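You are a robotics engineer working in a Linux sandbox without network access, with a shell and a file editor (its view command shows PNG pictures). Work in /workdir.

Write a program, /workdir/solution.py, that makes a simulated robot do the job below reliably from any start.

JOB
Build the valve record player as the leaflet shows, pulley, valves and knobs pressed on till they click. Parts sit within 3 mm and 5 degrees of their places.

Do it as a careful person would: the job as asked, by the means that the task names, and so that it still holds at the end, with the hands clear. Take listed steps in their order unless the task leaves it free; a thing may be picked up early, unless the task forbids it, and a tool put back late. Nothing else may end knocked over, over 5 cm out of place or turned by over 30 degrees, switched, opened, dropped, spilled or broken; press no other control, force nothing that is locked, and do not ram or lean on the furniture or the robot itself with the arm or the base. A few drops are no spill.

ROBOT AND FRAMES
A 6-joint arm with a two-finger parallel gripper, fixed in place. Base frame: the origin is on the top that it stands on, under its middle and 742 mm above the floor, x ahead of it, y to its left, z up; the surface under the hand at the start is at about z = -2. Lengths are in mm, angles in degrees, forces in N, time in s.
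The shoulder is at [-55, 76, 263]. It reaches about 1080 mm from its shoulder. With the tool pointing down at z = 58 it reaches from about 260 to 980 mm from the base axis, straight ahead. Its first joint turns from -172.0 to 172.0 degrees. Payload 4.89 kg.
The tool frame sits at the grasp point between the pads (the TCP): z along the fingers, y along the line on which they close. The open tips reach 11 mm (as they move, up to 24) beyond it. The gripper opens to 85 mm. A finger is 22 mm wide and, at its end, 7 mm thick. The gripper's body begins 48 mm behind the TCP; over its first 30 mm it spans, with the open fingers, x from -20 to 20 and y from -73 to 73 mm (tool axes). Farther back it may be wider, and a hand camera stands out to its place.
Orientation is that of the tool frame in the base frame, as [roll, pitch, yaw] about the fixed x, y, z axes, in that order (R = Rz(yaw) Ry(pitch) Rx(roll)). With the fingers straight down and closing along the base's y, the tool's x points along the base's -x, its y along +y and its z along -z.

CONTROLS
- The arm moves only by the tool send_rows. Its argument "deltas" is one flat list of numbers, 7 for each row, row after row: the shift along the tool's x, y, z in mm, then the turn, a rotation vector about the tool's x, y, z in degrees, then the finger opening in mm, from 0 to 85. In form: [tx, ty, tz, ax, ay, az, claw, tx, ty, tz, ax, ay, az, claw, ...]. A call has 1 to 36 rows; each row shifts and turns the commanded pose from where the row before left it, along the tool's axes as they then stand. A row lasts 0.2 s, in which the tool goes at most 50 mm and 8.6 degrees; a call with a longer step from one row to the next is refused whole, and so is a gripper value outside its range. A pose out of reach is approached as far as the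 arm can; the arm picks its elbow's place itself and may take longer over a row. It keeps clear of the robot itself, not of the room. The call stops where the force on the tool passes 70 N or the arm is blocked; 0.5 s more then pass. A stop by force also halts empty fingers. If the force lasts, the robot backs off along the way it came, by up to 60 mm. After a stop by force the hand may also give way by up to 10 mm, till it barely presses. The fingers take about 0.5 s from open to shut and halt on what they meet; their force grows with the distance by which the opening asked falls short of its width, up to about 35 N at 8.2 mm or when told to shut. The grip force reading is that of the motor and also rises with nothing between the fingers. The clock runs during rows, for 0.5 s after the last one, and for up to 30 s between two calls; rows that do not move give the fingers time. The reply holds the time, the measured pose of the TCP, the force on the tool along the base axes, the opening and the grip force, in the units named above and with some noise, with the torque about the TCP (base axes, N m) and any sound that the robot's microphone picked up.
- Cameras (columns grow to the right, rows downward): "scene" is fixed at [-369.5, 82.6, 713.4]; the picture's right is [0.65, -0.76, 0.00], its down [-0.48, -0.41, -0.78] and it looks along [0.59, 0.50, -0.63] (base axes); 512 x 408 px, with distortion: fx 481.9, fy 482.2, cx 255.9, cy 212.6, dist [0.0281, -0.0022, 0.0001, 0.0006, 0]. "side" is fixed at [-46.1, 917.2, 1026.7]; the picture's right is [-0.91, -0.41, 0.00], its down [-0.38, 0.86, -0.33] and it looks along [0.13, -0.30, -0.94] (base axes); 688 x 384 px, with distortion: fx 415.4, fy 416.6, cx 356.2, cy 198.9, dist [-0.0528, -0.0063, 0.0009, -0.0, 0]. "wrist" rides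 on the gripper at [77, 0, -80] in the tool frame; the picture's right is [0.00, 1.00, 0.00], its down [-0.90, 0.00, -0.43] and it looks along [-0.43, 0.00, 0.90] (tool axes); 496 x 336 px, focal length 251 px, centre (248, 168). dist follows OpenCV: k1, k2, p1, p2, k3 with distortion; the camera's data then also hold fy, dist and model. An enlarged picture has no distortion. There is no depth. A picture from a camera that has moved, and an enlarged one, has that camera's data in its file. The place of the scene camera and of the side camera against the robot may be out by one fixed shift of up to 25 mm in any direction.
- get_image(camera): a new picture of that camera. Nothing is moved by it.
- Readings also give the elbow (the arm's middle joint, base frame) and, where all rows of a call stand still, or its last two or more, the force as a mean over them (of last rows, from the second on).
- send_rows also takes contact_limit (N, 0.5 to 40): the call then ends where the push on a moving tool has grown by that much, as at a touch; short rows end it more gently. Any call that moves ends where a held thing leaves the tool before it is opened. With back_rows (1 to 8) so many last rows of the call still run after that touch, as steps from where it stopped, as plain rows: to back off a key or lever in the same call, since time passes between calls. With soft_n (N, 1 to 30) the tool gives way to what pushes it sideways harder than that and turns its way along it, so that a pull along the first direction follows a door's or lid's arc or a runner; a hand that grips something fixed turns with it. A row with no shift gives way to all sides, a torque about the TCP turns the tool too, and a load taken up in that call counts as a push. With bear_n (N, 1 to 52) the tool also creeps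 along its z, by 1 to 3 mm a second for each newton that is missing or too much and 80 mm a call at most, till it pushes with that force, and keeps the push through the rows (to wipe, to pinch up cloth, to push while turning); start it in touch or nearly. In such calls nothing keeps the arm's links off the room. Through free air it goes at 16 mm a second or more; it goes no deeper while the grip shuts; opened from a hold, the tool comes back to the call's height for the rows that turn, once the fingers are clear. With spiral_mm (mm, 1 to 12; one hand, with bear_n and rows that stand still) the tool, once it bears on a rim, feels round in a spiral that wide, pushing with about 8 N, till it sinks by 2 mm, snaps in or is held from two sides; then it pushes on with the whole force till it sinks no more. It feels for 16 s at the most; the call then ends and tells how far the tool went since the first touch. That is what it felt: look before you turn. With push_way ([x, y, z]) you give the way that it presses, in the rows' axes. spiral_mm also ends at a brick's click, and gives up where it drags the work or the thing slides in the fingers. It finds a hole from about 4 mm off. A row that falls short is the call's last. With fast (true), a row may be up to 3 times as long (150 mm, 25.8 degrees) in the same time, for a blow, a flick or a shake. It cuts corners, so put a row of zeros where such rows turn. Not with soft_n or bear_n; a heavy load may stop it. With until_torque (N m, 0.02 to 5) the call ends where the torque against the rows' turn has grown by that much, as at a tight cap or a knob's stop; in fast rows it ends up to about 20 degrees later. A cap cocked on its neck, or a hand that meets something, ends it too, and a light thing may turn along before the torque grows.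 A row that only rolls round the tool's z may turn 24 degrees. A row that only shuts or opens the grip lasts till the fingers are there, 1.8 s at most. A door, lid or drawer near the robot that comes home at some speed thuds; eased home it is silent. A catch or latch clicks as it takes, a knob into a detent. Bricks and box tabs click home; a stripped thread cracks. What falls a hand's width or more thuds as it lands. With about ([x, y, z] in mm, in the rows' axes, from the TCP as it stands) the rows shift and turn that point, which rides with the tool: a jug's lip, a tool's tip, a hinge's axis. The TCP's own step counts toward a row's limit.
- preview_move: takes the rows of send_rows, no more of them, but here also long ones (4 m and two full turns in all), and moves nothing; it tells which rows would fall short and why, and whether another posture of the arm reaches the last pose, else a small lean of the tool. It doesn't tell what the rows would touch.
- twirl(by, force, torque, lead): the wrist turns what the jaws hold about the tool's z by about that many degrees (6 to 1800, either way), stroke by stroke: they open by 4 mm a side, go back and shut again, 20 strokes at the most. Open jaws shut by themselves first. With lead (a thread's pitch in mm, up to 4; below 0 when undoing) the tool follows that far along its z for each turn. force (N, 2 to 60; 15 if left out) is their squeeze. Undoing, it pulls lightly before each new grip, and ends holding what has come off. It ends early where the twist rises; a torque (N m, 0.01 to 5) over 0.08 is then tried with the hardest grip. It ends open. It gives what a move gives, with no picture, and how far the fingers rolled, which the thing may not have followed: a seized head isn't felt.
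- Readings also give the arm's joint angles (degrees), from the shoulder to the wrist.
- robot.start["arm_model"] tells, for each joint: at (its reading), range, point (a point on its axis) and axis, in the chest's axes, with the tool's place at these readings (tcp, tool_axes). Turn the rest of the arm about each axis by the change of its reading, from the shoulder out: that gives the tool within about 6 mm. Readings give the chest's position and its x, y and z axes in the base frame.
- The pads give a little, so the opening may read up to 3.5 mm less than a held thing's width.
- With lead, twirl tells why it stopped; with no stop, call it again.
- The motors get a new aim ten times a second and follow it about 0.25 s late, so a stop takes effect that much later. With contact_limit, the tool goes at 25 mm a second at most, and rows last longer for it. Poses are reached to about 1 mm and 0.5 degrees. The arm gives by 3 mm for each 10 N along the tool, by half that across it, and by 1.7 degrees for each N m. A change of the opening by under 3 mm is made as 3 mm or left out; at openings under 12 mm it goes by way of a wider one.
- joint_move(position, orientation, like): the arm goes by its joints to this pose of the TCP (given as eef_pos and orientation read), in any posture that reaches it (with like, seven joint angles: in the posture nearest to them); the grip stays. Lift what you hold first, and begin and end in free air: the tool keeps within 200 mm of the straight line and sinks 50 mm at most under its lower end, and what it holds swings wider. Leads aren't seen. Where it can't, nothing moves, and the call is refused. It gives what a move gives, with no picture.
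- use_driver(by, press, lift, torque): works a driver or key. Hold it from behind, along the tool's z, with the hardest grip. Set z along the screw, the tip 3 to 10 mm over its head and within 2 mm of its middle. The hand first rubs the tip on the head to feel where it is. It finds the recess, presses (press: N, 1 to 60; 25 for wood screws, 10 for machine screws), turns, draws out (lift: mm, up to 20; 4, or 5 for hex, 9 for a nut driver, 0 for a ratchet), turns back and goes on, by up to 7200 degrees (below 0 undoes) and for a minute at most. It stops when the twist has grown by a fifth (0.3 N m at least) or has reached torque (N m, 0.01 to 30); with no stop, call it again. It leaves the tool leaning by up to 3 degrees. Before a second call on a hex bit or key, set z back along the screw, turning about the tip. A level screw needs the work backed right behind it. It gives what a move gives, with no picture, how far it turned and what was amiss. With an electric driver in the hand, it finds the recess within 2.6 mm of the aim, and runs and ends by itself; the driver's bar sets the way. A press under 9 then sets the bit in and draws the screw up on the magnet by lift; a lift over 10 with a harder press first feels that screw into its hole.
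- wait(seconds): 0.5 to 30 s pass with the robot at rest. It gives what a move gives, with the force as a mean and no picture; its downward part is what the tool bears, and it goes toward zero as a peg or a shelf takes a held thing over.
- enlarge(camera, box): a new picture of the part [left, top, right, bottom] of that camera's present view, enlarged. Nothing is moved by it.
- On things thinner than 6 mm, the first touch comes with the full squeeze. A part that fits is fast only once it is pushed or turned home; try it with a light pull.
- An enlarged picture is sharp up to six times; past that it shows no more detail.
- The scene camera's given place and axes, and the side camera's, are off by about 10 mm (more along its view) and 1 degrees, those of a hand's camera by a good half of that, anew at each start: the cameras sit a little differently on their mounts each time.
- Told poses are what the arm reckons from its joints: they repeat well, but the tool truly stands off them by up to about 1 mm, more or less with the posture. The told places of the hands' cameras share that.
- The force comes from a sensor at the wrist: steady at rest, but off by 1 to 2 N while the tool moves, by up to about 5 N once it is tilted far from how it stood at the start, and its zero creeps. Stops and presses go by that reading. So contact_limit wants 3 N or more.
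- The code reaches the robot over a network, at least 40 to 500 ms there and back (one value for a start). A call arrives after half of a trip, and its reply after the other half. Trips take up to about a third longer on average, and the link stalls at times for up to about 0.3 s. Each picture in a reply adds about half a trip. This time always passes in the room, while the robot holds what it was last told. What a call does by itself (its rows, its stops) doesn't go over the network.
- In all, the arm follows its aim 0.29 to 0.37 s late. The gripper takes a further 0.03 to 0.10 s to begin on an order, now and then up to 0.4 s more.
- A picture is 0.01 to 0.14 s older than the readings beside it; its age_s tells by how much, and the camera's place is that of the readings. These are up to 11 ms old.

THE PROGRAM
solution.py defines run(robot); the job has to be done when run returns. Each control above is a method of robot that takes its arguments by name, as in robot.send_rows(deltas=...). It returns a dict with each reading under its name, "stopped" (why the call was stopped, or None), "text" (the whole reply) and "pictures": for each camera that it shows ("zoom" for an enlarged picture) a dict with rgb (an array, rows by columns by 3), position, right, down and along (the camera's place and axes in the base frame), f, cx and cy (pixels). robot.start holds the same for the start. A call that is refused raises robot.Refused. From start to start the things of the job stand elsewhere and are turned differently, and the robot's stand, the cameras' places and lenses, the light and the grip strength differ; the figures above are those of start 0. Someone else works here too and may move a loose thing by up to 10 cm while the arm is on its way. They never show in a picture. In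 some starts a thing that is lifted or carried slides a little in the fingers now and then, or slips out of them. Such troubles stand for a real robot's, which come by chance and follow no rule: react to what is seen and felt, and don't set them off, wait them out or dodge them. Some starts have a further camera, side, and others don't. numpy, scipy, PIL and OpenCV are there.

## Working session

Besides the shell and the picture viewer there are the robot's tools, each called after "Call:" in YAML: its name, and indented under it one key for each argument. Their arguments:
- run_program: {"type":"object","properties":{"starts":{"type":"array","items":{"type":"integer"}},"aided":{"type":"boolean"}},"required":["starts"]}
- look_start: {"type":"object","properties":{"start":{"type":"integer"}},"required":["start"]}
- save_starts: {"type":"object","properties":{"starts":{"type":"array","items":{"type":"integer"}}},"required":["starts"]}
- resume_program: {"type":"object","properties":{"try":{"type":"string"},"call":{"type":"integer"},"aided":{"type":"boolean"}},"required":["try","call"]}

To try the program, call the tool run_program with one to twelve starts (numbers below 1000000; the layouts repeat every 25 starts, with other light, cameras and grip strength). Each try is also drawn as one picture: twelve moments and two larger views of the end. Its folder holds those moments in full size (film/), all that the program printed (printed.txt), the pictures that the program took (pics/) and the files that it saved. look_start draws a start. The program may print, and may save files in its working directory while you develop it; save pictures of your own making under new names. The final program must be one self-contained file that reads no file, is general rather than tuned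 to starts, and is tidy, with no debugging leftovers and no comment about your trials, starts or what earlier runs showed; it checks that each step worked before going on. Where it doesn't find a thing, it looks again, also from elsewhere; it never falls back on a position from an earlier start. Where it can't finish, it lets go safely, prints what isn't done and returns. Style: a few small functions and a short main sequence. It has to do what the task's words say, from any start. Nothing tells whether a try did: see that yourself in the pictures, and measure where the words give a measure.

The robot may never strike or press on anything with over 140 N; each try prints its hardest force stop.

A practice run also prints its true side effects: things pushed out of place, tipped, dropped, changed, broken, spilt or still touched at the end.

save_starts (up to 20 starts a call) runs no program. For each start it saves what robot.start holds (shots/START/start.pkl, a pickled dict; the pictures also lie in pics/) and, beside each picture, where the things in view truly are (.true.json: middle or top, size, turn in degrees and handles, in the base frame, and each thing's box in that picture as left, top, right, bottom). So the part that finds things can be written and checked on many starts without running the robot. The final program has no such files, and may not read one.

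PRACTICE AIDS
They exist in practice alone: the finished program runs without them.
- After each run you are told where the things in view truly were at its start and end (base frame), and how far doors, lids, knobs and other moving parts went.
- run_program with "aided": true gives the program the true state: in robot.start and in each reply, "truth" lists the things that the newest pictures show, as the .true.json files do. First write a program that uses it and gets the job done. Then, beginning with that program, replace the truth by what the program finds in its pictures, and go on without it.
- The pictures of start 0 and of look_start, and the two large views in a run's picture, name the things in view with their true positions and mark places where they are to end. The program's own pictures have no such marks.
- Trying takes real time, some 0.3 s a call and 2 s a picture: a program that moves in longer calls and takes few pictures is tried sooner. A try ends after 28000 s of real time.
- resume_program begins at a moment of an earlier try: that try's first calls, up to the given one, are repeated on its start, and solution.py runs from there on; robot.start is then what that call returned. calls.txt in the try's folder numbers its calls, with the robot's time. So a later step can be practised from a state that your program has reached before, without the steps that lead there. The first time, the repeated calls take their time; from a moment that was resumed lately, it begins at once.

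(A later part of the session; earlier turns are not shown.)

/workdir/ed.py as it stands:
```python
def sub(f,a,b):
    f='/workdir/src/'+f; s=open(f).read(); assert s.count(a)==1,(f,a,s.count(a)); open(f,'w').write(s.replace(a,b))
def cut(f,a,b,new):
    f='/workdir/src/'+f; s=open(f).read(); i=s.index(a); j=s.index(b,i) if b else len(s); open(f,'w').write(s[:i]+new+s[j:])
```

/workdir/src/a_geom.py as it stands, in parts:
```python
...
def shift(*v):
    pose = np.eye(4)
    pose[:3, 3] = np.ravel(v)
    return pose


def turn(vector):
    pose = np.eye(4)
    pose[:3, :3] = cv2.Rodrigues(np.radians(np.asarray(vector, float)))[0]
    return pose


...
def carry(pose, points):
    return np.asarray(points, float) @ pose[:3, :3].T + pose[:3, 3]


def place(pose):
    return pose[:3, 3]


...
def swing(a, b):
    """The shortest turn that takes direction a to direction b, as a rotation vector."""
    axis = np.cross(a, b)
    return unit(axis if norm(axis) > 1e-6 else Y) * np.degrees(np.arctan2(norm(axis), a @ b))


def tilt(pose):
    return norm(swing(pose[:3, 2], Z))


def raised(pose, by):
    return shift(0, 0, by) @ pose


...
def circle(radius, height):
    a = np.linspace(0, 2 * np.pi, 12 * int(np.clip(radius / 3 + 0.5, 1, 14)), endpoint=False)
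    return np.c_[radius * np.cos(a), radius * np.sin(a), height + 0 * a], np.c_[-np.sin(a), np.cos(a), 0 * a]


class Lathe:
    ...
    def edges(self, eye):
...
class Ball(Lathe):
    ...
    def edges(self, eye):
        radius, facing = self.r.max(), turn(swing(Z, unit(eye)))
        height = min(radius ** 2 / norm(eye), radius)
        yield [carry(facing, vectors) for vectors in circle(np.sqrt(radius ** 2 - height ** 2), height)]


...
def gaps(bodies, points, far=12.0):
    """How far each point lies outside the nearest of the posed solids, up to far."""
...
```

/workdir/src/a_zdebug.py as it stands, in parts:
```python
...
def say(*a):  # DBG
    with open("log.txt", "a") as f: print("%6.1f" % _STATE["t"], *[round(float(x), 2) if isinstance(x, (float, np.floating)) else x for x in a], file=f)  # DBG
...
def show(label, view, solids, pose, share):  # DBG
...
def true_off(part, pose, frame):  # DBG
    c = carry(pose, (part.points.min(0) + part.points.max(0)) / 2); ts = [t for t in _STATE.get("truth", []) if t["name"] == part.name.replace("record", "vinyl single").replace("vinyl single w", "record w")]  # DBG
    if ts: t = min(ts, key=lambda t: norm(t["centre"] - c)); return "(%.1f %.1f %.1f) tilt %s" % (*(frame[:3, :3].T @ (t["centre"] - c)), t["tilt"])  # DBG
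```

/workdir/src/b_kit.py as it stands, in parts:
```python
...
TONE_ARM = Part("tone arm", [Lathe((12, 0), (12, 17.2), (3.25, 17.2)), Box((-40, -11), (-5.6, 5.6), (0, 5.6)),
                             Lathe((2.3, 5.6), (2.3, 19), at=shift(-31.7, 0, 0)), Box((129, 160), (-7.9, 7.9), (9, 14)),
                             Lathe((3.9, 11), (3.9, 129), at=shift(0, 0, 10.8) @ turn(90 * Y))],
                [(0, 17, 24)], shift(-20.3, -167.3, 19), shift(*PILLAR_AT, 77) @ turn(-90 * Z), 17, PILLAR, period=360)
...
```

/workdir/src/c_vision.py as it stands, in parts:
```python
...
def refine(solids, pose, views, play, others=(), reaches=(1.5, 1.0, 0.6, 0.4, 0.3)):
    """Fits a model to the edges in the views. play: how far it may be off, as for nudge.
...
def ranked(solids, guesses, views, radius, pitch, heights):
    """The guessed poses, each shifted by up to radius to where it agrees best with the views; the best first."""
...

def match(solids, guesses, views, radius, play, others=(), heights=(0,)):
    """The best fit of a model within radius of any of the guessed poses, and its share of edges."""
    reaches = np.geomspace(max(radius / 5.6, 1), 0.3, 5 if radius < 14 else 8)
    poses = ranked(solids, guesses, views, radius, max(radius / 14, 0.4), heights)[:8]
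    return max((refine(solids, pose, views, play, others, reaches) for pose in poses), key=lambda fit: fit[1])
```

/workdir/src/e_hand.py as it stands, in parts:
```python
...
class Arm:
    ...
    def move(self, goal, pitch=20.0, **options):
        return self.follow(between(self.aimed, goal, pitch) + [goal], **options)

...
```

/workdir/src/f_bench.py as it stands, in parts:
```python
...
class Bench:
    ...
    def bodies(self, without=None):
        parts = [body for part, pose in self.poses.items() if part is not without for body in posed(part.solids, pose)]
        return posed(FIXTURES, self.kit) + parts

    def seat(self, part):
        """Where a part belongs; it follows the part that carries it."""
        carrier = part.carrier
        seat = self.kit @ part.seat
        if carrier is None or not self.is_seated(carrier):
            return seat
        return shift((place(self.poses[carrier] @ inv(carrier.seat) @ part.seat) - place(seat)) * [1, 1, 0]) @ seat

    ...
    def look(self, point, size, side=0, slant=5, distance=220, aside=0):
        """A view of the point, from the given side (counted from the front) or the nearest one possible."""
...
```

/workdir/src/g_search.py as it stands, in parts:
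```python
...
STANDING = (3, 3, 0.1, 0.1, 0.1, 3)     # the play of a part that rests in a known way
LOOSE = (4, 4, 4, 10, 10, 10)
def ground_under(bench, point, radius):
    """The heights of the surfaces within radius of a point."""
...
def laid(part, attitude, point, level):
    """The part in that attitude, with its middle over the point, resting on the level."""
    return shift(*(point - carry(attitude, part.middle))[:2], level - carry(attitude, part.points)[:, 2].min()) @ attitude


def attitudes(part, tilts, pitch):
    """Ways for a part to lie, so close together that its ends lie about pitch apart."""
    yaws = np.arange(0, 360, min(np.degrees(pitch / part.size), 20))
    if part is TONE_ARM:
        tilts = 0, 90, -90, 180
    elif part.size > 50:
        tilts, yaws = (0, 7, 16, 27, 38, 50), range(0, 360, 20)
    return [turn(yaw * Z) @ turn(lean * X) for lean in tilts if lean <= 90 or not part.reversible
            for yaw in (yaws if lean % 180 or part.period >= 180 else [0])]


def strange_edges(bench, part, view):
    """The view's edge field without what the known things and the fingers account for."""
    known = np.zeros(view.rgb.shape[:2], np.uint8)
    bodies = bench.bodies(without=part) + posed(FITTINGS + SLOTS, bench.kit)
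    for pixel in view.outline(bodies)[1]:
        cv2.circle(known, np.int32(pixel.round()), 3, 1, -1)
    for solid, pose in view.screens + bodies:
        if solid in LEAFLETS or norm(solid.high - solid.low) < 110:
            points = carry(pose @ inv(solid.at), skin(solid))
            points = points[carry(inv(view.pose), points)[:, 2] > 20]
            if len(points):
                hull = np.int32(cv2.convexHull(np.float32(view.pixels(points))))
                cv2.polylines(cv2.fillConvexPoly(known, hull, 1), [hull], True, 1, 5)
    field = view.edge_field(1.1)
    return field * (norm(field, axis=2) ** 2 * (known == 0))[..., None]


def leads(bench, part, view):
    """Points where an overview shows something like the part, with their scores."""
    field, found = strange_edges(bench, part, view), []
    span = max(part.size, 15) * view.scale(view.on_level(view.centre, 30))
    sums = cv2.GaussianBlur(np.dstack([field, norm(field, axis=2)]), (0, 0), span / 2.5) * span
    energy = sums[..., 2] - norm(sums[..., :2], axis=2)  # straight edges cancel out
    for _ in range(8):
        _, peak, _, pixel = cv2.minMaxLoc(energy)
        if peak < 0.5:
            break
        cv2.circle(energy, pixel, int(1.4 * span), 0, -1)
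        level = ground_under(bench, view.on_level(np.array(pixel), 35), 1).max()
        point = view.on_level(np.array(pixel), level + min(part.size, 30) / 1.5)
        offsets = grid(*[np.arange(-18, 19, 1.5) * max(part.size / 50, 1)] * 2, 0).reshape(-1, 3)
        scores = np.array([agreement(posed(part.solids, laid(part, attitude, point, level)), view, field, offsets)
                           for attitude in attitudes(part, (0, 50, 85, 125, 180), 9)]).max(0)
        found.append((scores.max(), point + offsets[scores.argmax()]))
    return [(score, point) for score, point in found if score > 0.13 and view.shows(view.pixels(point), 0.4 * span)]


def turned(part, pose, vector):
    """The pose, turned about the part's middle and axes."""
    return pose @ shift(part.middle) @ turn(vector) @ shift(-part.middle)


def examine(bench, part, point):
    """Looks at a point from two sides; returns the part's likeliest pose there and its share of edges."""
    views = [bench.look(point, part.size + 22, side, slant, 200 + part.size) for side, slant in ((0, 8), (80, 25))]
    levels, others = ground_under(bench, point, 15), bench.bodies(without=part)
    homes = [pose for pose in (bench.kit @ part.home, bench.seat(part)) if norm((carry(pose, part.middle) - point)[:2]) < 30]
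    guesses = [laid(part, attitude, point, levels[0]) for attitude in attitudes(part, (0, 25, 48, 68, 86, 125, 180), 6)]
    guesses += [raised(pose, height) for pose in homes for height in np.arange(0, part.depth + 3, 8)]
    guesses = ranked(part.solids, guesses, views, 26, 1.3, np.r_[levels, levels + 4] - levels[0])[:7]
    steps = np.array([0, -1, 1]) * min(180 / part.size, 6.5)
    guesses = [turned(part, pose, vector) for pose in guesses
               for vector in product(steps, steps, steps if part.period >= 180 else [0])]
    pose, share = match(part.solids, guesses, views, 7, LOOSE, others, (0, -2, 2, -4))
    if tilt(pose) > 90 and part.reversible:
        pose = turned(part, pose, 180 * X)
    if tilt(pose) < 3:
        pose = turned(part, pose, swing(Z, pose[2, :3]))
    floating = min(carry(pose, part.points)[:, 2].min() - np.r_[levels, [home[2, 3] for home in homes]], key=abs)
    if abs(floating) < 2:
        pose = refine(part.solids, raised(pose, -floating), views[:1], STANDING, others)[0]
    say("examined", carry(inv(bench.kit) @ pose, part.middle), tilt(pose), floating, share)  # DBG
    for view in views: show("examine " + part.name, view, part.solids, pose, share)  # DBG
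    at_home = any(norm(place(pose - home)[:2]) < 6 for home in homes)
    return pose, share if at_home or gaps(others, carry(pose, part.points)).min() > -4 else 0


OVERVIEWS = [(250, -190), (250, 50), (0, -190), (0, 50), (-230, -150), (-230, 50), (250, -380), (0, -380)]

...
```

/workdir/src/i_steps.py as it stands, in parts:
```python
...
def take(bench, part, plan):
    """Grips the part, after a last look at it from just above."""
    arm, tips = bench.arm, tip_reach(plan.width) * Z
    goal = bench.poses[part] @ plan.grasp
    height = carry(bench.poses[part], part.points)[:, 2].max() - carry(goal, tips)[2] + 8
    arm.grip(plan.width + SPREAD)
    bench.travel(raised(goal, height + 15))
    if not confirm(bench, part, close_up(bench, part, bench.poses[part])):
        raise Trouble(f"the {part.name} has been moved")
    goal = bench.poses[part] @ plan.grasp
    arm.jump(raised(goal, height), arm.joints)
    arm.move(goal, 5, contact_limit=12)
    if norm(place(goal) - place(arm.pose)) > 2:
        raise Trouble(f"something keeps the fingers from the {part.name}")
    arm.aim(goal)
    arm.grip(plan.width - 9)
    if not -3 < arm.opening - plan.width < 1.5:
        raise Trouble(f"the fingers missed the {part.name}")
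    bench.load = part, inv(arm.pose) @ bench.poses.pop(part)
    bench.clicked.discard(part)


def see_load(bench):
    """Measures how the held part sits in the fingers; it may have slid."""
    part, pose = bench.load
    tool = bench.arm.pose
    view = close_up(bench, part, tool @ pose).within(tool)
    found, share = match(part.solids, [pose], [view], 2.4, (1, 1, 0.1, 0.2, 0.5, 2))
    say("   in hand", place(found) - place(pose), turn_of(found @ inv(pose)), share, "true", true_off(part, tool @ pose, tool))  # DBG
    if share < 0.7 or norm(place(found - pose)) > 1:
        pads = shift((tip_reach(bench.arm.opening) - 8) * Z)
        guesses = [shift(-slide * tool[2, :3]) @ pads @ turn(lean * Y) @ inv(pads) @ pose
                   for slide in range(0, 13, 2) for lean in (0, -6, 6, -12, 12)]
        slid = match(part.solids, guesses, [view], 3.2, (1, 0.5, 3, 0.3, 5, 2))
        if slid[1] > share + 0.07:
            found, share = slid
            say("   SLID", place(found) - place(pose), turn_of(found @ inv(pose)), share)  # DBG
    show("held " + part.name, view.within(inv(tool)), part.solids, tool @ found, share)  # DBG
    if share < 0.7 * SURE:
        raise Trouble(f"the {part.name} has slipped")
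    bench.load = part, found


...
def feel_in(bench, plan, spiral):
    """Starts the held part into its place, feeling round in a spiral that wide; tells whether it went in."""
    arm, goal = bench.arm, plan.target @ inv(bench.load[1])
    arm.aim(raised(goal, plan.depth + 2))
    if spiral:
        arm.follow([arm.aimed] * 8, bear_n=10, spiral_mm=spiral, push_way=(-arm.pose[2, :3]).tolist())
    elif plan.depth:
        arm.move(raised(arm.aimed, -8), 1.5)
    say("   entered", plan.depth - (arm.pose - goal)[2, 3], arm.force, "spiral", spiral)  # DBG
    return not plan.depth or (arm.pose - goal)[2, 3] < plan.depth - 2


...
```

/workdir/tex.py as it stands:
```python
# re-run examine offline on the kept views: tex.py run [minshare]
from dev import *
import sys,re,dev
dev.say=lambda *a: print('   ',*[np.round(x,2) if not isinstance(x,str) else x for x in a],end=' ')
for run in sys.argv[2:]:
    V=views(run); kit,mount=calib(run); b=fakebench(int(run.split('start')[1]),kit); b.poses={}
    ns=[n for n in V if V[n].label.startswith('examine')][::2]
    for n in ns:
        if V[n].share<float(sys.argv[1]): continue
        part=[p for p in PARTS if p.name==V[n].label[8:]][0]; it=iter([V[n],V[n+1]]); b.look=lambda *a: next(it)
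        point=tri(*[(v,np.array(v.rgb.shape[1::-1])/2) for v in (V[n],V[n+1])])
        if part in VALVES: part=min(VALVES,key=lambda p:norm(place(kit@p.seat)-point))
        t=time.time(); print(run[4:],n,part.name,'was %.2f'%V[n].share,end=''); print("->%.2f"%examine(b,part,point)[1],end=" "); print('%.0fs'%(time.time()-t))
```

```bash
cd /workdir && cat > t.py <<'EOF'
from ed import *
cut('g_search.py','def attitudes(','def strange_edges','''def attitudes(part, pitch):
    """For each tilt, the ways for a part to lie, so close together that its ends lie about pitch apart."""
    yaws, tilts = np.arange(0, 360, min(np.degrees(pitch / part.size), 20)), (0, 25, 48, 68, 86, 125, 180)
    if part is TONE_ARM:
        tilts = 0, 90, -90, 180
    elif part.size > 50:
        yaws, tilts = range(0, 360, 20), (0, 7, 16, 27, 38, 50)
    return [[turn(yaw * Z) @ turn(lean * X) for yaw in (yaws if lean % 180 or part.period >= 180 else [0])]
            for lean in tilts if lean <= 90 or not part.reversible]


''')
sub('g_search.py','for attitude in attitudes(part, (0, 50, 85, 125, 180), 9)]).max(0)','for group in attitudes(part, 10) for attitude in group]).max(0)')
cut('g_search.py','def examine(','OVERVIEWS =','''def is_at_rest(part, pose, others):
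    """Whether the part lies on the other bodies, not in them, with its middle over what bears it."""
    points = carry(pose, part.points)
    gap = gaps(others, points)
    feet = points[gap < 3] - carry(pose, part.middle)
    return -4 < gap.min() < 3 and (feet @ circle(1, 0)[0].T).max(0).min() > -4


def fit_loosely(part, guess, views, others):
    steps = np.array([0, -1, 1]) * min(180 / part.size, 6.5)
    guesses = [turned(part, guess, vector) for vector in product(steps, steps, steps if part.period >= 180 else [0])]
    pose, share = match(part.solids, guesses, views, 7, LOOSE, others, heights=(0, -2, 2, -4), tries=2)
    if tilt(pose) > 90 and part.reversible:
        pose = turned(part, pose, 180 * X)
    return turned(part, pose, swing(Z, pose[2, :3])) if tilt(pose) < 3 else pose, share


def examine(bench, part, point):
    """Looks at a point from two sides; returns the part's likeliest pose there and its share of edges."""
    views = [bench.look(point, part.size + 22, side, slant, 200 + part.size) for side, slant in ((0, 8), (80, 25))]
    levels, others, fits = ground_under(bench, point, 15), bench.bodies(without=part), []
    homes = [pose for pose in (bench.kit @ part.home, bench.seat(part)) if norm((carry(pose, part.middle) - point)[:2]) < 30]
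    groups = [[laid(part, attitude, point, levels[0]) for attitude in group] for group in attitudes(part, 6)]
    groups += [[raised(pose, height) for height in np.arange(0, part.depth + 3, 8)] for pose in homes]
    for group in groups:
        for guess in ranked(part.solids, group, views, 26, 1.3, np.r_[levels, levels + 4] - levels[0])[:2]:
            pose, share = fit_loosely(part, guess, views, others)
            likely = any(norm(place(pose - home)[:2]) < 6 for home in homes) or is_at_rest(part, pose, others)
            fits.append((pose, share if likely else 0.75 * share))
    pose, share = max(fits, key=lambda fit: fit[1])
    floating = min(carry(pose, part.points)[:, 2].min() - np.r_[levels, [home[2, 3] for home in homes]], key=abs)
    if abs(floating) < 2:
        pose = refine(part.solids, raised(pose, -floating), views[:1], STANDING, others)[0]
    say("examined", carry(inv(bench.kit) @ pose, part.middle), tilt(pose), floating, share, "true", true_off(part, pose, bench.kit))  # DBG
    for view in views: show("examine " + part.name, view, part.solids, pose, share)  # DBG
    return pose, share


''')
sub('c_vision.py','heights=(0,)):','heights=(0,), tries=8):')
sub('c_vision.py','heights)[:8]','heights)[:tries]')
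sub('i_steps.py','''for slide in range(0, 13, 2) for lean in (0, -6, 6, -12, 12)]
        slid = match(part.solids, guesses, [view], 3.2, (1, 0.5, 3, 0.3, 5, 2))''','''for slide in np.arange(-4.5, 13, 1.5) for lean in (0, -5, 5, -10, 10)]
        slid = match(part.solids, guesses, [view], 0.8, (0.2, 0.5, 2, 0.3, 3, 2))''')
sub('i_steps.py','guesses = [shift(-slide * tool[2, :3]) @ pads','guesses = [shift(place(found - pose) * Y - slide * tool[2, :3]) @ pads')
sub('i_steps.py','inv(arm.pose) @ bench.poses.pop(part)','inv(arm.pose) @ raised(bench.poses.pop(part), -0.4)')
sub('i_steps.py','arm.move(raised(arm.aimed, -8), 1.5)','arm.move(raised(arm.aimed, -7), 1.5)')
EOF
python3 t.py; sed -i 's/np.round(x,2) if not isinstance(x,str) else x for x in a\]/np.round(x,2) for x in a[1:5]]/' tex.py; time python3 tex.py 0.3 025_start8 025_start1 | tr -s ' ' | awk 'NR<14 || /start1 /' & python3 tex.py 0.3 025_start19 025_start15 025_start4 021_start21 021_start16 020_start20 020_start10| tr -s ' ' > t.out; wait; cat t.out
```

```text
Still running in the background as job /tmp/bash_jobs.1000/cee91050d1da (pid 5540).
```

```bash
cd /workdir; cat /tmp/bash_jobs.1000/cee91050d1da/rc; cat /tmp/bash_jobs.1000/cee91050d1da/stdout | tail -50; cat t.out | tail -50; cat t.py; wc -l src/*.py
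```

```text
start19 27 main bearing was 0.69 [ 233.9 -241.67 10.56] 79.9 -0.92 0.69 ->0.69 11s
start19 54 radio valve was 0.70 [173.74 57.91 80.14] 4.68 0.61 0.77 ->0.77 18s
start19 60 radio valve was 0.71 [172.16 16.6 80. ] 0.0 -0.86 0.64 ->0.64 18s
start19 81 counterweight was 0.71 [120.94 100.36 89.1 ] 0.0 -0.51 0.76 ->0.76 7s
start15 27 spindle hub was 0.83 [ 214.07 -235.1 33.5 ] 0.0 -0.32 0.84 ->0.84 25s
start15 32 main bearing was 0.73 [ 185.78 -162.73 22. ] 0.0 0.14 0.73 ->0.73 10s
start15 84 record was 0.87 [-252.84 66.98 52.61] 7.82 -7.28 0.65 ->0.65 17s
start15 89 record was 0.88 [ 0.6 -2.13 85.55] 5.42 -1.61 0.88 ->0.88 17s
start15 92 record was 0.79 [-2.14 1.74 77.3 ] 0.0 1.68 0.66 ->0.66 16s
start4 27 main bearing was 0.71 [ 175.04 -211.8 22. ] 0.0 0.36 0.7 ->0.70 15s
start4 81 counterweight was 0.75 [122.79 100.56 89.1 ] 0.0 0.15 0.74 ->0.74 7s
start21 27 spindle hub was 0.72 [ 180.31 -137.99 32.21] 50.06 -0.87 0.73 ->0.73 15s
start21 32 arm pillar was 0.89 [163.72 164.26 11. ] 89.99 -0.1 0.89 ->0.89 20s
start21 37 main bearing was 0.71 [ 153.66 -244.32 13. ] 0.0 -0.57 0.71 ->0.71 11s
start21 42 arm pillar was 0.71 [ -40.34 -304.22 11.01] 89.95 -1.08 0.71 ->0.71 13s
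start21 94 record was 0.92 [-244.73 56.57 48. ] 0.0 0.35 0.92 ->0.92 14s
start21 97 record was 0.95 [-245.08 56.38 48. ] 0.0 -0.06 0.95 ->0.95 14s
start21 100 record was 0.95 [-245.37 56.43 48. ] 0.0 -0.21 0.94 ->0.94 15s
start21 103 record was 0.95 [-245.29 56.27 48. ] 0.0 -0.34 0.95 ->0.95 15s
start21 106 record was 0.95 [-245.22 56.45 48. ] 0.0 -0.45 0.95 ->0.95 14s
start21 109 record was 0.95 [-245.31 56.25 48. ] 0.0 -0.44 0.95 ->0.95 14s
start21 112 record was 0.94 [-245.03 56.54 48. ] 0.0 0.63 0.94 ->0.94 14s
start21 115 record was 0.95 [-245.16 56.37 48. ] 0.0 -0.27 0.95 ->0.95 14s
start21 118 record was 0.95 [-245.23 56.31 48. ] 0.0 -0.63 0.94 ->0.94 14s
start16 28 spindle hub was 0.71 [ 245.14 -253.92 23.27] 49.43 -0.15 0.71 ->0.71 17s
start16 33 main bearing was 0.68 [ 172.99 -233.41 13. ] 0.0 -0.16 0.68 ->0.68 14s
start16 64 control knob was 0.34 [241.92 -6.22 43.82] 119.35 -3.54 0.29 ->0.29 9s
start16 67 control knob was 0.64 [300.58 -6.92 43. ] 0.0 -0.41 0.64 ->0.64 9s
start20 34 spindle hub was 0.70 [ 310.22 -251.71 33.5 ] 0.0 -0.46 0.7 ->0.70 19s
start20 39 arm pillar was 0.84 [216.39 141.73 40.5 ] 0.0 0.02 0.84 ->0.84 28s
start20 41 main bearing was 0.36 [ 269.89 -201.26 45.35] 88.96 -3.52 0.41 ->0.41 13s
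start20 46 main bearing was 0.66 [ 158.24 -265.1 13. ] 0.0 -0.19 0.66 ->0.66 12s
start20 107 record was 0.84 [ 2.41 -2.74 84.55] 4.76 -0.86 0.86 ->0.86 17s
start10 41 main bearing was 0.31 [ 198.17 -244.49 10.57] 80.0 -1.56 0.75 ->0.75 10s
from ed import *
cut('g_search.py','def attitudes(','def strange_edges','''def attitudes(part, pitch):
    """For each tilt, the ways for a part to lie, so close together that its ends lie about pitch apart."""
    yaws, tilts = np.arange(0, 360, min(np.degrees(pitch / part.size), 20)), (0, 25, 48, 68, 86, 125, 180)
    if part is TONE_ARM:
        tilts = 0, 90, -90, 180
    elif part.size > 50:
        yaws, tilts = range(0, 360, 20), (0, 7, 16, 27, 38, 50)
    return [[turn(yaw * Z) @ turn(lean * X) for yaw in (yaws if lean % 180 or part.period >= 180 else [0])]
            for lean in tilts if lean <= 90 or not part.reversible]


''')
sub('g_search.py','for attitude in attitudes(part, (0, 50, 85, 125, 180), 9)]).max(0)','for group in attitudes(part, 10) for attitude in group]).max(0)')
cut('g_search.py','def examine(','OVERVIEWS =','''def is_at_rest(part, pose, others):
    """Whether the part lies on the other bodies, not in them, with its middle over what bears it."""
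    points = carry(pose, part.points)
    gap = gaps(others, points)
    feet = points[gap < 3] - carry(pose, part.middle)
    return -4 < gap.min() < 3 and (feet @ circle(1, 0)[0].T).max(0).min() > -4


def fit_loosely(part, guess, views, others):
    steps = np.array([0, -1, 1]) * min(180 / part.size, 6.5)
    guesses = [turned(part, guess, vector) for vector in product(steps, steps, steps if part.period >= 180 else [0])]
    pose, share = match(part.solids, guesses, views, 7, LOOSE, others, heights=(0, -2, 2, -4), tries=2)
    if tilt(pose) > 90 and part.reversible:
        pose = turned(part, pose, 180 * X)
    return turned(part, pose, swing(Z, pose[2, :3])) if tilt(pose) < 3 else pose, share


def examine(bench, part, point):
    """Looks at a point from two sides; returns the part's likeliest pose there and its share of edges."""
    views = [bench.look(point, part.size + 22, side, slant, 200 + part.size) for side, slant in ((0, 8), (80, 25))]
    levels, others, fits = ground_under(bench, point, 15), bench.bodies(without=part), []
    homes = [pose for pose in (bench.kit @ part.home, bench.seat(part)) if norm((carry(pose, part.middle) - point)[:2]) < 30]
    groups = [[laid(part, attitude, point, levels[0]) for attitude in group] for group in attitudes(part, 6)]
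    groups += [[raised(pose, height) for height in np.arange(0, part.depth + 3, 8)] for pose in homes]
    for group in groups:
        for guess in ranked(part.solids, group, views, 26, 1.3, np.r_[levels, levels + 4] - levels[0])[:2]:
            pose, share = fit_loosely(part, guess, views, others)
            likely = any(norm(place(pose - home)[:2]) < 6 for home in homes) or is_at_rest(part, pose, others)
            fits.append((pose, share if likely else 0.75 * share))
    pose, share = max(fits, key=lambda fit: fit[1])
    floating = min(carry(pose, part.points)[:, 2].min() - np.r_[levels, [home[2, 3] for home in homes]], key=abs)
    if abs(floating) < 2:
        pose = refine(part.solids, raised(pose, -floating), views[:1], STANDING, others)[0]
    say("examined", carry(inv(bench.kit) @ pose, part.middle), tilt(pose), floating, share, "true", true_off(part, pose, bench.kit))  # DBG
    for view in views: show("examine " + part.name, view, part.solids, pose, share)  # DBG
    return pose, share


''')
sub('c_vision.py','heights=(0,)):','heights=(0,), tries=8):')
sub('c_vision.py','heights)[:8]','heights)[:tries]')
sub('i_steps.py','''for slide in range(0, 13, 2) for lean in (0, -6, 6, -12, 12)]
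        slid = match(part.solids, guesses, [view], 3.2, (1, 0.5, 3, 0.3, 5, 2))''','''for slide in np.arange(-4.5, 13, 1.5) for lean in (0, -5, 5, -10, 10)]
        slid = match(part.solids, guesses, [view], 0.8, (0.2, 0.5, 2, 0.3, 3, 2))''')
sub('i_steps.py','guesses = [shift(-slide * tool[2, :3]) @ pads','guesses = [shift(place(found - pose) * Y - slide * tool[2, :3]) @ pads')
sub('i_steps.py','inv(arm.pose) @ bench.poses.pop(part)','inv(arm.pose) @ raised(bench.poses.pop(part), -0.4)')
sub('i_steps.py','arm.move(raised(arm.aimed, -8), 1.5)','arm.move(raised(arm.aimed, -7), 1.5)')
  187 src/a_geom.py
   30 src/a_zdebug.py
  101 src/b_kit.py
  136 src/c_vision.py
   31 src/d_kitfind.py
  183 src/e_hand.py
  137 src/f_bench.py
  164 src/g_search.py
  110 src/h_plan.py
  141 src/i_steps.py
   94 src/j_record.py
   77 src/z_main.py
 1391 totalcat: /tmp/bash_jobs.1000/cee91050d1da/rc: No such file or directory
```

```bash
cd /workdir; cat src/a_geom.py src/a_zdebug.py src/b_kit.py
```

```text
"""Builds the valve record player in the leaflet's order.

The kit is described by simple solids. They are fitted to edges in the hand camera's pictures (to
find a part, to see how it sits in the fingers, to find its seat and to check the result), and they
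are the obstacles when a grip or a viewpoint is chosen. Poses are 4 x 4 matrices in the base frame,
lengths are in mm and angles in degrees.
"""
import re
from contextlib import contextmanager, suppress
from copy import copy
from dataclasses import dataclass
from functools import cached_property, lru_cache
from itertools import product

import cv2
import numpy as np
from numpy.linalg import inv, norm
from scipy.optimize import least_squares
from scipy.spatial.transform import Rotation

X, Y, Z = np.eye(3)


class Trouble(Exception):
    """A step did not work out."""


# ---------------------------------------------------------------- poses

def unit(v):
    return v / np.maximum(norm(v, axis=-1, keepdims=True), 1e-9)


def shift(*v):
    pose = np.eye(4)
    pose[:3, 3] = np.ravel(v)
    return pose


def turn(vector):
    pose = np.eye(4)
    pose[:3, :3] = cv2.Rodrigues(np.radians(np.asarray(vector, float)))[0]
    return pose


def turn_of(pose):
    return Rotation.from_matrix(pose[:3, :3]).as_rotvec(degrees=True)


def carry(pose, points):
    return np.asarray(points, float) @ pose[:3, :3].T + pose[:3, 3]


def place(pose):
    return pose[:3, 3]


def heading(v):
    return np.degrees(np.arctan2(v[1], v[0]))


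def wrap(angle):
    return (angle + 180) % 360 - 180


def swing(a, b):
    """The shortest turn that takes direction a to direction b, as a rotation vector."""
    axis = np.cross(a, b)
    return unit(axis if norm(axis) > 1e-6 else Y) * np.degrees(np.arctan2(norm(axis), a @ b))


def tilt(pose):
    return norm(swing(pose[:3, 2], Z))


def raised(pose, by):
    return shift(0, 0, by) @ pose


def nudge(pose, step):
    """The pose, shifted by step[:3] and turned about its own origin by step[3:], in base axes."""
    return shift(place(pose) + step[:3]) @ turn(step[3:6]) @ shift(-place(pose)) @ pose


# ---------------------------------------------------------------- solids

def line(a, b):
    count = int(np.clip(norm(b - a) / 1.2, 2, 200))
    along = (np.arange(count)[:, None] + 0.5) / count
    return a + along * (b - a), np.tile(unit(b - a), (count, 1))


def circle(radius, height):
    a = np.linspace(0, 2 * np.pi, 12 * int(np.clip(radius / 3 + 0.5, 1, 14)), endpoint=False)
    return np.c_[radius * np.cos(a), radius * np.sin(a), height + 0 * a], np.c_[-np.sin(a), np.cos(a), 0 * a]


class Lathe:
    """A turned solid, given by the corners (radius, height) of its outline from the foot up."""

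    def __init__(self, *outline, at=np.eye(4)):
        self.r, self.z = np.array(outline, float).T
        self.at = at
        self.low = np.array([-self.r.max(), -self.r.max(), self.z[0]])
        self.high = np.array([self.r.max(), self.r.max(), self.z[-1]])

    def gap(self, p):
        z = p[..., 2]
        radius = np.interp(np.clip(z, self.z[0] + 1e-3, self.z[-1] - 1e-3), self.z, self.r)
        return np.maximum(np.hypot(p[..., 0], p[..., 1]) - radius, np.maximum(self.z[0] - z, z - self.z[-1]))

    def edges(self, eye):
        for r, z in zip(self.r, self.z):
            yield circle(r, z)
        for r0, z0, r1, z1 in zip(self.r, self.z, self.r[1:], self.z[1:]):
            if z1 - z0 > 2:
                cosine = (r0 + (eye[2] - z0) * (r1 - r0) / (z1 - z0)) / max(np.hypot(*eye[:2]), 1e-6)
                for side in (-1, 1) if abs(cosine) < 1 else ():
                    a = np.arctan2(eye[1], eye[0]) + side * np.arccos(cosine)
                    out = np.array([np.cos(a), np.sin(a), 0])
                    yield line(r0 * out + z0 * Z, r1 * out + z1 * Z)


class Ball(Lathe):
    def __init__(self, radius, at):
        angles = np.radians(np.arange(-89.9, 90, 22.47))
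        super().__init__(*radius * np.c_[np.cos(angles), np.sin(angles)], at=at)

    def edges(self, eye):
        radius, facing = self.r.max(), turn(swing(Z, unit(eye)))
        height = min(radius ** 2 / norm(eye), radius)
        yield [carry(facing, vectors) for vectors in circle(np.sqrt(radius ** 2 - height ** 2), height)]


class Box:
    def __init__(self, xs, ys, zs, at=np.eye(4)):
        self.low, self.high = np.sort(np.array([xs, ys, zs], float)).T
        self.at = at

    def gap(self, p):
        return np.maximum(self.low - p, p - self.high).max(-1)

    def edges(self, eye):
        for corner in product((0, 1), repeat=3):
            start = np.where(corner, self.high, self.low)
            for axis in np.eye(3)[np.equal(corner, 0)]:
                yield line(start, start + axis * (self.high - self.low))


def posed(solids, pose):
    return [(solid, pose @ solid.at) for solid in solids]


@lru_cache(None)
def skin(*solids):
    """Points all over the solids' surfaces."""
    found = []
    for solid in solids:
        if isinstance(solid, Box):
            counts = np.minimum((solid.high - solid.low) // 4 + 2, 8).astype(int)
            points = np.array(list(product(*map(np.linspace, solid.low, solid.high, counts))))
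            points = points[solid.gap(points) > -0.01]
        else:
            between = np.arange(solid.z[0] + 4.1, solid.z[-1], 8)
            rings = zip(np.r_[solid.r, np.interp(between, solid.z, solid.r)], np.r_[solid.z, between])
            points = np.concatenate([circle(r, z)[0][::3] for r, z in rings])
        found.append(carry(solid.at, points))
    return np.concatenate(found)


def gaps(bodies, points, far=12.0):
    """How far each point lies outside the nearest of the posed solids, up to far."""
    flat = points.reshape(-1, 3)
    result = np.full(len(flat), far)
    corners = np.array(list(product(*zip(flat.min(0), flat.max(0)))))
    for solid, pose in bodies:
        back = inv(pose)
        hull = carry(back, corners)
        if (hull.min(0) < solid.high + far).all() and (hull.max(0) > solid.low - far).all():
            result = np.minimum(result, solid.gap(carry(back, flat)))
    return result.reshape(points.shape[:-1])


def in_sight(points, eye, bodies):
    depths = np.r_[0.4, 0.8, 1.3, 2, 3, 4.5, 6:30:2, 30:130:4]
    rays = points[:, None] + depths[:, None] * unit(eye - points)[:, None]
    return gaps(bodies, rays, 0.0).min(1) > -0.04


import pickle as _pickle, time as _time  # DBG
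np.set_printoptions(suppress=True, precision=2, linewidth=200)  # DBG
_STATE = dict(t=0.0, n=0, t0=_time.time())  # DBG
def say(*a):  # DBG
    with open("log.txt", "a") as f: print("%6.1f" % _STATE["t"], *[round(float(x), 2) if isinstance(x, (float, np.floating)) else x for x in a], file=f)  # DBG
def keep(*a):  # DBG
    with open("keep.pkl", "ab") as f: _pickle.dump((_STATE["t"],) + a, f)  # DBG
def log_reply(arm, reply):  # DBG
    _STATE["t"] = reply["time_s"]; _STATE["arm"] = arm  # DBG
    known = ("time_s", "eef_pos", "orientation", "wrist_force", "torque", "opening", "gripper_force", "joint angles", "elbow", "chest", "mean force", "joints allow", "stopped")  # DBG
    extra = [l for l in reply["text"].split("\n") if not l.startswith(known)]  # DBG
    say("    .", place(arm.pose), arm.force, arm.opening, reply["gripper_force"], reply["stopped"] or "", *extra)  # DBG
def show(label, view, solids, pose, share):  # DBG
    _STATE["n"] += 1; arm = _STATE["arm"]  # DBG
    im = np.clip(view.rgb, 0, 255).astype(np.uint8).copy()  # DBG
    if pose is not None:  # DBG
        for p in view.outline(posed(solids, pose))[1]: cv2.circle(im, tuple(np.round(p * 16).astype(int).tolist()), 10, (0, 255, 0), -1, cv2.LINE_AA, 4)  # DBG
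    cv2.putText(im, "%d %s %.2f" % (_STATE["n"], label, share), (4, 326), 0, 0.8, (255, 255, 0), 2)  # DBG
    cv2.imwrite("o%03d.jpg" % _STATE["n"], im[..., ::-1])  # DBG
    keep("view", _STATE["n"], label, view.rgb.astype(np.uint8), view.told, view.pose, view.f, view.centre, arm.pose, arm.opening, pose, share)  # DBG
    say("  view", _STATE["n"], label, share, "real", round(_time.time() - _STATE["t0"]))  # DBG
def snap(arm):  # DBG
    r = arm.robot.get_image(camera="wrist"); show("wrist", View(r["pictures"]["wrist"], arm.mount), None, None, 0)  # DBG
    for t in r.get("truth", []):  # DBG
        if t["name"] == "vinyl single": say("   TRUE record", t["centre"], "in hand", carry(inv(arm.pose), t["centre"]))  # DBG
def true_off(part, pose, frame):  # DBG
    c = carry(pose, (part.points.min(0) + part.points.max(0)) / 2); ts = [t for t in _STATE.get("truth", []) if t["name"] == part.name.replace("record", "vinyl single").replace("vinyl single w", "record w")]  # DBG
    if ts: t = min(ts, key=lambda t: norm(t["centre"] - c)); return "(%.1f %.1f %.1f) tilt %s" % (*(frame[:3, :3].T @ (t["centre"] - c)), t["tilt"])  # DBG


# ---------------------------------------------------------------- the kit
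# Its frame: origin under the plinth's main bore, x towards the tray, y towards the leaflet.

OAK, WALNUT, ORANGE, BLACK, SLATE = (150, 110, 62), (85, 48, 34), (215, 135, 50), (32, 28, 26), (72, 68, 66)


def ring(radius, *at):
    return Lathe((radius, 0), at=shift(at))


MAIN_AT, MOTOR_AT, STUD_AT, PILLAR_AT, REST_AT = (0, 0), (-88.4, 86.1), (-65.7, 77.9), (121.6, 67.3), (121.6, -27.7)
SOCKETS_AT = [(173.6, y) for y in (98.4, 56.4, 14.4)]
SHAFTS_AT = [(173.6, y) for y in (-29.6, -71.6)]

PLINTH = Box((-120.5, 199.5), (-97.5, 122.5), (0, 47))
POSTS = [Lathe((5, 0), (5, 14), (2.5, 14), (2.5, 25), (1.5, 26), at=shift(*STUD_AT, 47)),
         *(Lathe((12.6, 0), (12.6, 9), (4.2, 10), at=shift(*at, 47)) for at in SOCKETS_AT),
         *(Lathe((7, 0), (7, 2.8), (3, 2.8), (3, 13.5), (1.9, 14.6), at=shift(*at, 47)) for at in SHAFTS_AT)]
FITTINGS = POSTS + [ring(10.25, *MAIN_AT, 47), ring(14.3, *MOTOR_AT, 47), ring(8.2, *PILLAR_AT, 47),
                    ring(4.2, *REST_AT, 47)]
SLOTS = [ring(10.9, 255, -177.4, 35), ring(8.9, 255, 102.6, 35), ring(4.9, 385, -107.4, 35), ring(4.9, 320, 102.6, 35),
         *(ring(4.9, x, 32.6, 35) for x in (255, 320, 385))]
GROUND = [Box((-900, 900), (-900, 900), (-60, -2)), Box((-353, 430), (-223, 146.3), (-2, 7)),
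          Box((228.3, 415.6), (-209, 134.7), (0, 35)), PLINTH]
STANDS = [Lathe((45, 7), (45, 15), (30, 15), (30, 47), (17.6, 47), (17.6, 51), (15.5, 53), at=shift(-245.2, 56, 0)),
          Lathe((50, 7), (50, 23), at=shift(-245, -131.7, 0)),
          Box((-36, -5), (-182, -152), (7, 19)), Box((65, 75), (-182, -152), (7, 26))]
LEAFLETS = [Box((-155, 264), (0, 150), (0, 305), at=shift(0, 174, -2) @ turn(-30 * X)),
            Box((390, 820), (0, 150), (0, 310), at=shift(0, 148, -2) @ turn(-29 * X))]
FIXTURES = GROUND + POSTS + STANDS + LEAFLETS


@dataclass(eq=False)
class Part:
    name: str
    solids: list
    holds: list             # stretches of its axis that the fingers may take: from, to, width
    home: np.ndarray        # its pose as packed
    seat: np.ndarray        # its pose in the finished player
    depth: float            # the way from meeting its seat to being home
    carrier: object = None  # the part that it sits on
    clicks: bool = False
    period: int = 15        # turned about its axis by a multiple of this, it sits as well
    reversible: bool = False

    @cached_property
    def points(self):
        return skin(*self.solids)

    @cached_property
    def middle(self):
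        return (self.points.min(0) + self.points.max(0)).round() / 2

    @cached_property
    def size(self):
        return norm(self.points - self.middle, axis=1).max()


MOTOR = Part("drive motor", [Lathe((13, 0), (14, 1), (14, 32.7), (13, 33.7), (5, 33.7), (5, 37.7), (2, 37.7), (2, 48),
                                   (1, 49))],
             [(0, 33, 28)], shift(320, -177.4, 35), shift(*MOTOR_AT, 23), 24)
BEARING = Part("main bearing", [Lathe((4.3, 0), (9, 0), (10, 1), (10, 22), (14, 22), (14, 29.3), (13.3, 30), (4.3, 30))],
               [(22, 29.5, 28), (0, 22, 20)], shift(255, -177.4, 13), shift(*MAIN_AT, 25), 22)
PULLEY = Part("motor pulley", [Lathe((2.2, 0), (7.2, 0), (8, 0.8), (8, 11.2), (7.2, 12), (2.2, 12))],
              [(0, 11.5, 16)], shift(385, -177.4, 35), shift(*MOTOR_AT, 61), 11, MOTOR, clicks=True, reversible=True)
HUB = Part("spindle hub", [Lathe((2.7, 0), (4, 1.3), (4, 26), (25, 26), (25, 34.3), (24.3, 35), (3.6, 35), (3.6, 69.5),
                                 (2.1, 71))],
           [(35, 69.5, 7), (26, 34.5, 50), (0, 26, 8)], shift(385, -107.4, 9), shift(*MAIN_AT, 29), 26, BEARING)
IDLER = Part("idler wheel", [Lathe((2.7, 0), (14, 0), (15, 1), (15, 11), (14, 12), (8.8, 12), (2.7, 12))],
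             [(0, 11.5, 30)], shift(255, -107.4, 35), shift(*STUD_AT, 61), 12, reversible=True)
PLATTER = Part("platter", [Lathe((84, 0), (85, 1), (85, 11), (82, 12.6), (18.8, 12.6), (18.8, 19.6), (17.5, 21),
                                 (3.85, 21))],
               [(11.8, 19.6, 38)], shift(-245, -131.7, 23), shift(*MAIN_AT, 64), 36, HUB)
VALVES = [Part("radio valve", [Lathe((3, 0), (4, 1), (4, 8), (11, 8), (11, 21.2), (10.4, 21.2), (10.4, 53)),
                               Ball(10.4, shift(0, 0, 51.7))],
               [(8, 21.2, 22), (22, 52, 21)], shift(x, 32.6, 27), shift(*at, 49), 8, clicks=True)
          for x, at in zip((255, 320, 385), SOCKETS_AT)]
KNOBS = [Part("control knob", [Lathe((3.2, 0), (11, 0), (11, 13.7), (9.5, 16), (7.1, 16))],
              [(0, 13.5, 22)], shift(x, -37.4, 35), shift(*at, 50), 12, clicks=True)
         for x, at in zip((255, 320), SHAFTS_AT)]
PILLAR = Part("arm pillar", [Lathe((6.5, 0), (8, 1.5), (8, 20), (13, 20), (13, 49), (12, 50), (3, 50), (3, 65.8),
                                   (1.8, 67))],
              [(20, 49, 26)], shift(255, 102.6, 15), shift(*PILLAR_AT, 27), 20)
REST = Part("arm rest", [Lathe((3, 0), (4, 1), (4, 18), (7, 18), (7, 50)), Box((-9, 9), (-5, 5), (50, 54.3)),
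                         Box((-9, -7), (-5, 5), (54.3, 64.5)), Box((7, 9), (-5, 5), (54.3, 64.5))],
            [(50, 64.5, 18), (18, 50, 14)], shift(320, 102.6, 17), shift(*REST_AT, 29), 18, period=180)
TONE_ARM = Part("tone arm", [Lathe((12, 0), (12, 17.2), (3.25, 17.2)), Box((-40, -11), (-5.6, 5.6), (0, 5.6)),
                             Lathe((2.3, 5.6), (2.3, 19), at=shift(-31.7, 0, 0)), Box((129, 160), (-7.9, 7.9), (9, 14)),
                             Lathe((3.9, 11), (3.9, 129), at=shift(0, 0, 10.8) @ turn(90 * Y))],
                [(0, 17, 24)], shift(-20.3, -167.3, 19), shift(*PILLAR_AT, 77) @ turn(-90 * Z), 17, PILLAR, period=360)
COUNTERWEIGHT = Part("counterweight", [Lathe((2.8, 0), (11, 0), (11, 12.5), (10.5, 13), (2.8, 13))],
                     [(0, 12.5, 22)], shift(385, 102.6, 35), TONE_ARM.seat @ shift(-31.7, 0, 5.6), 13.5, TONE_ARM,
                     reversible=True)
RECORD = Part("record", [Lathe((19.3, 0), (87.5, 0), (87.5, 2), (46, 2), (19.3, 2))],
              [], shift(-245.2, 56, 47), shift(*MAIN_AT, 76.3), 8, PLATTER)
WEIGHT = Part("record weight", [Lathe((20, 0), (25.2, 0), (26, 0.8), (26, 19.1), (24.9, 20), (4, 20))],
              [(0, 19, 52)], shift(385, -37.4, 35), shift(*MAIN_AT, 78.3), 15, PLATTER)
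PARTS = [MOTOR, BEARING, PULLEY, HUB, IDLER, PLATTER, *VALVES, *KNOBS, REST, PILLAR, TONE_ARM, COUNTERWEIGHT,
         RECORD, WEIGHT]
```

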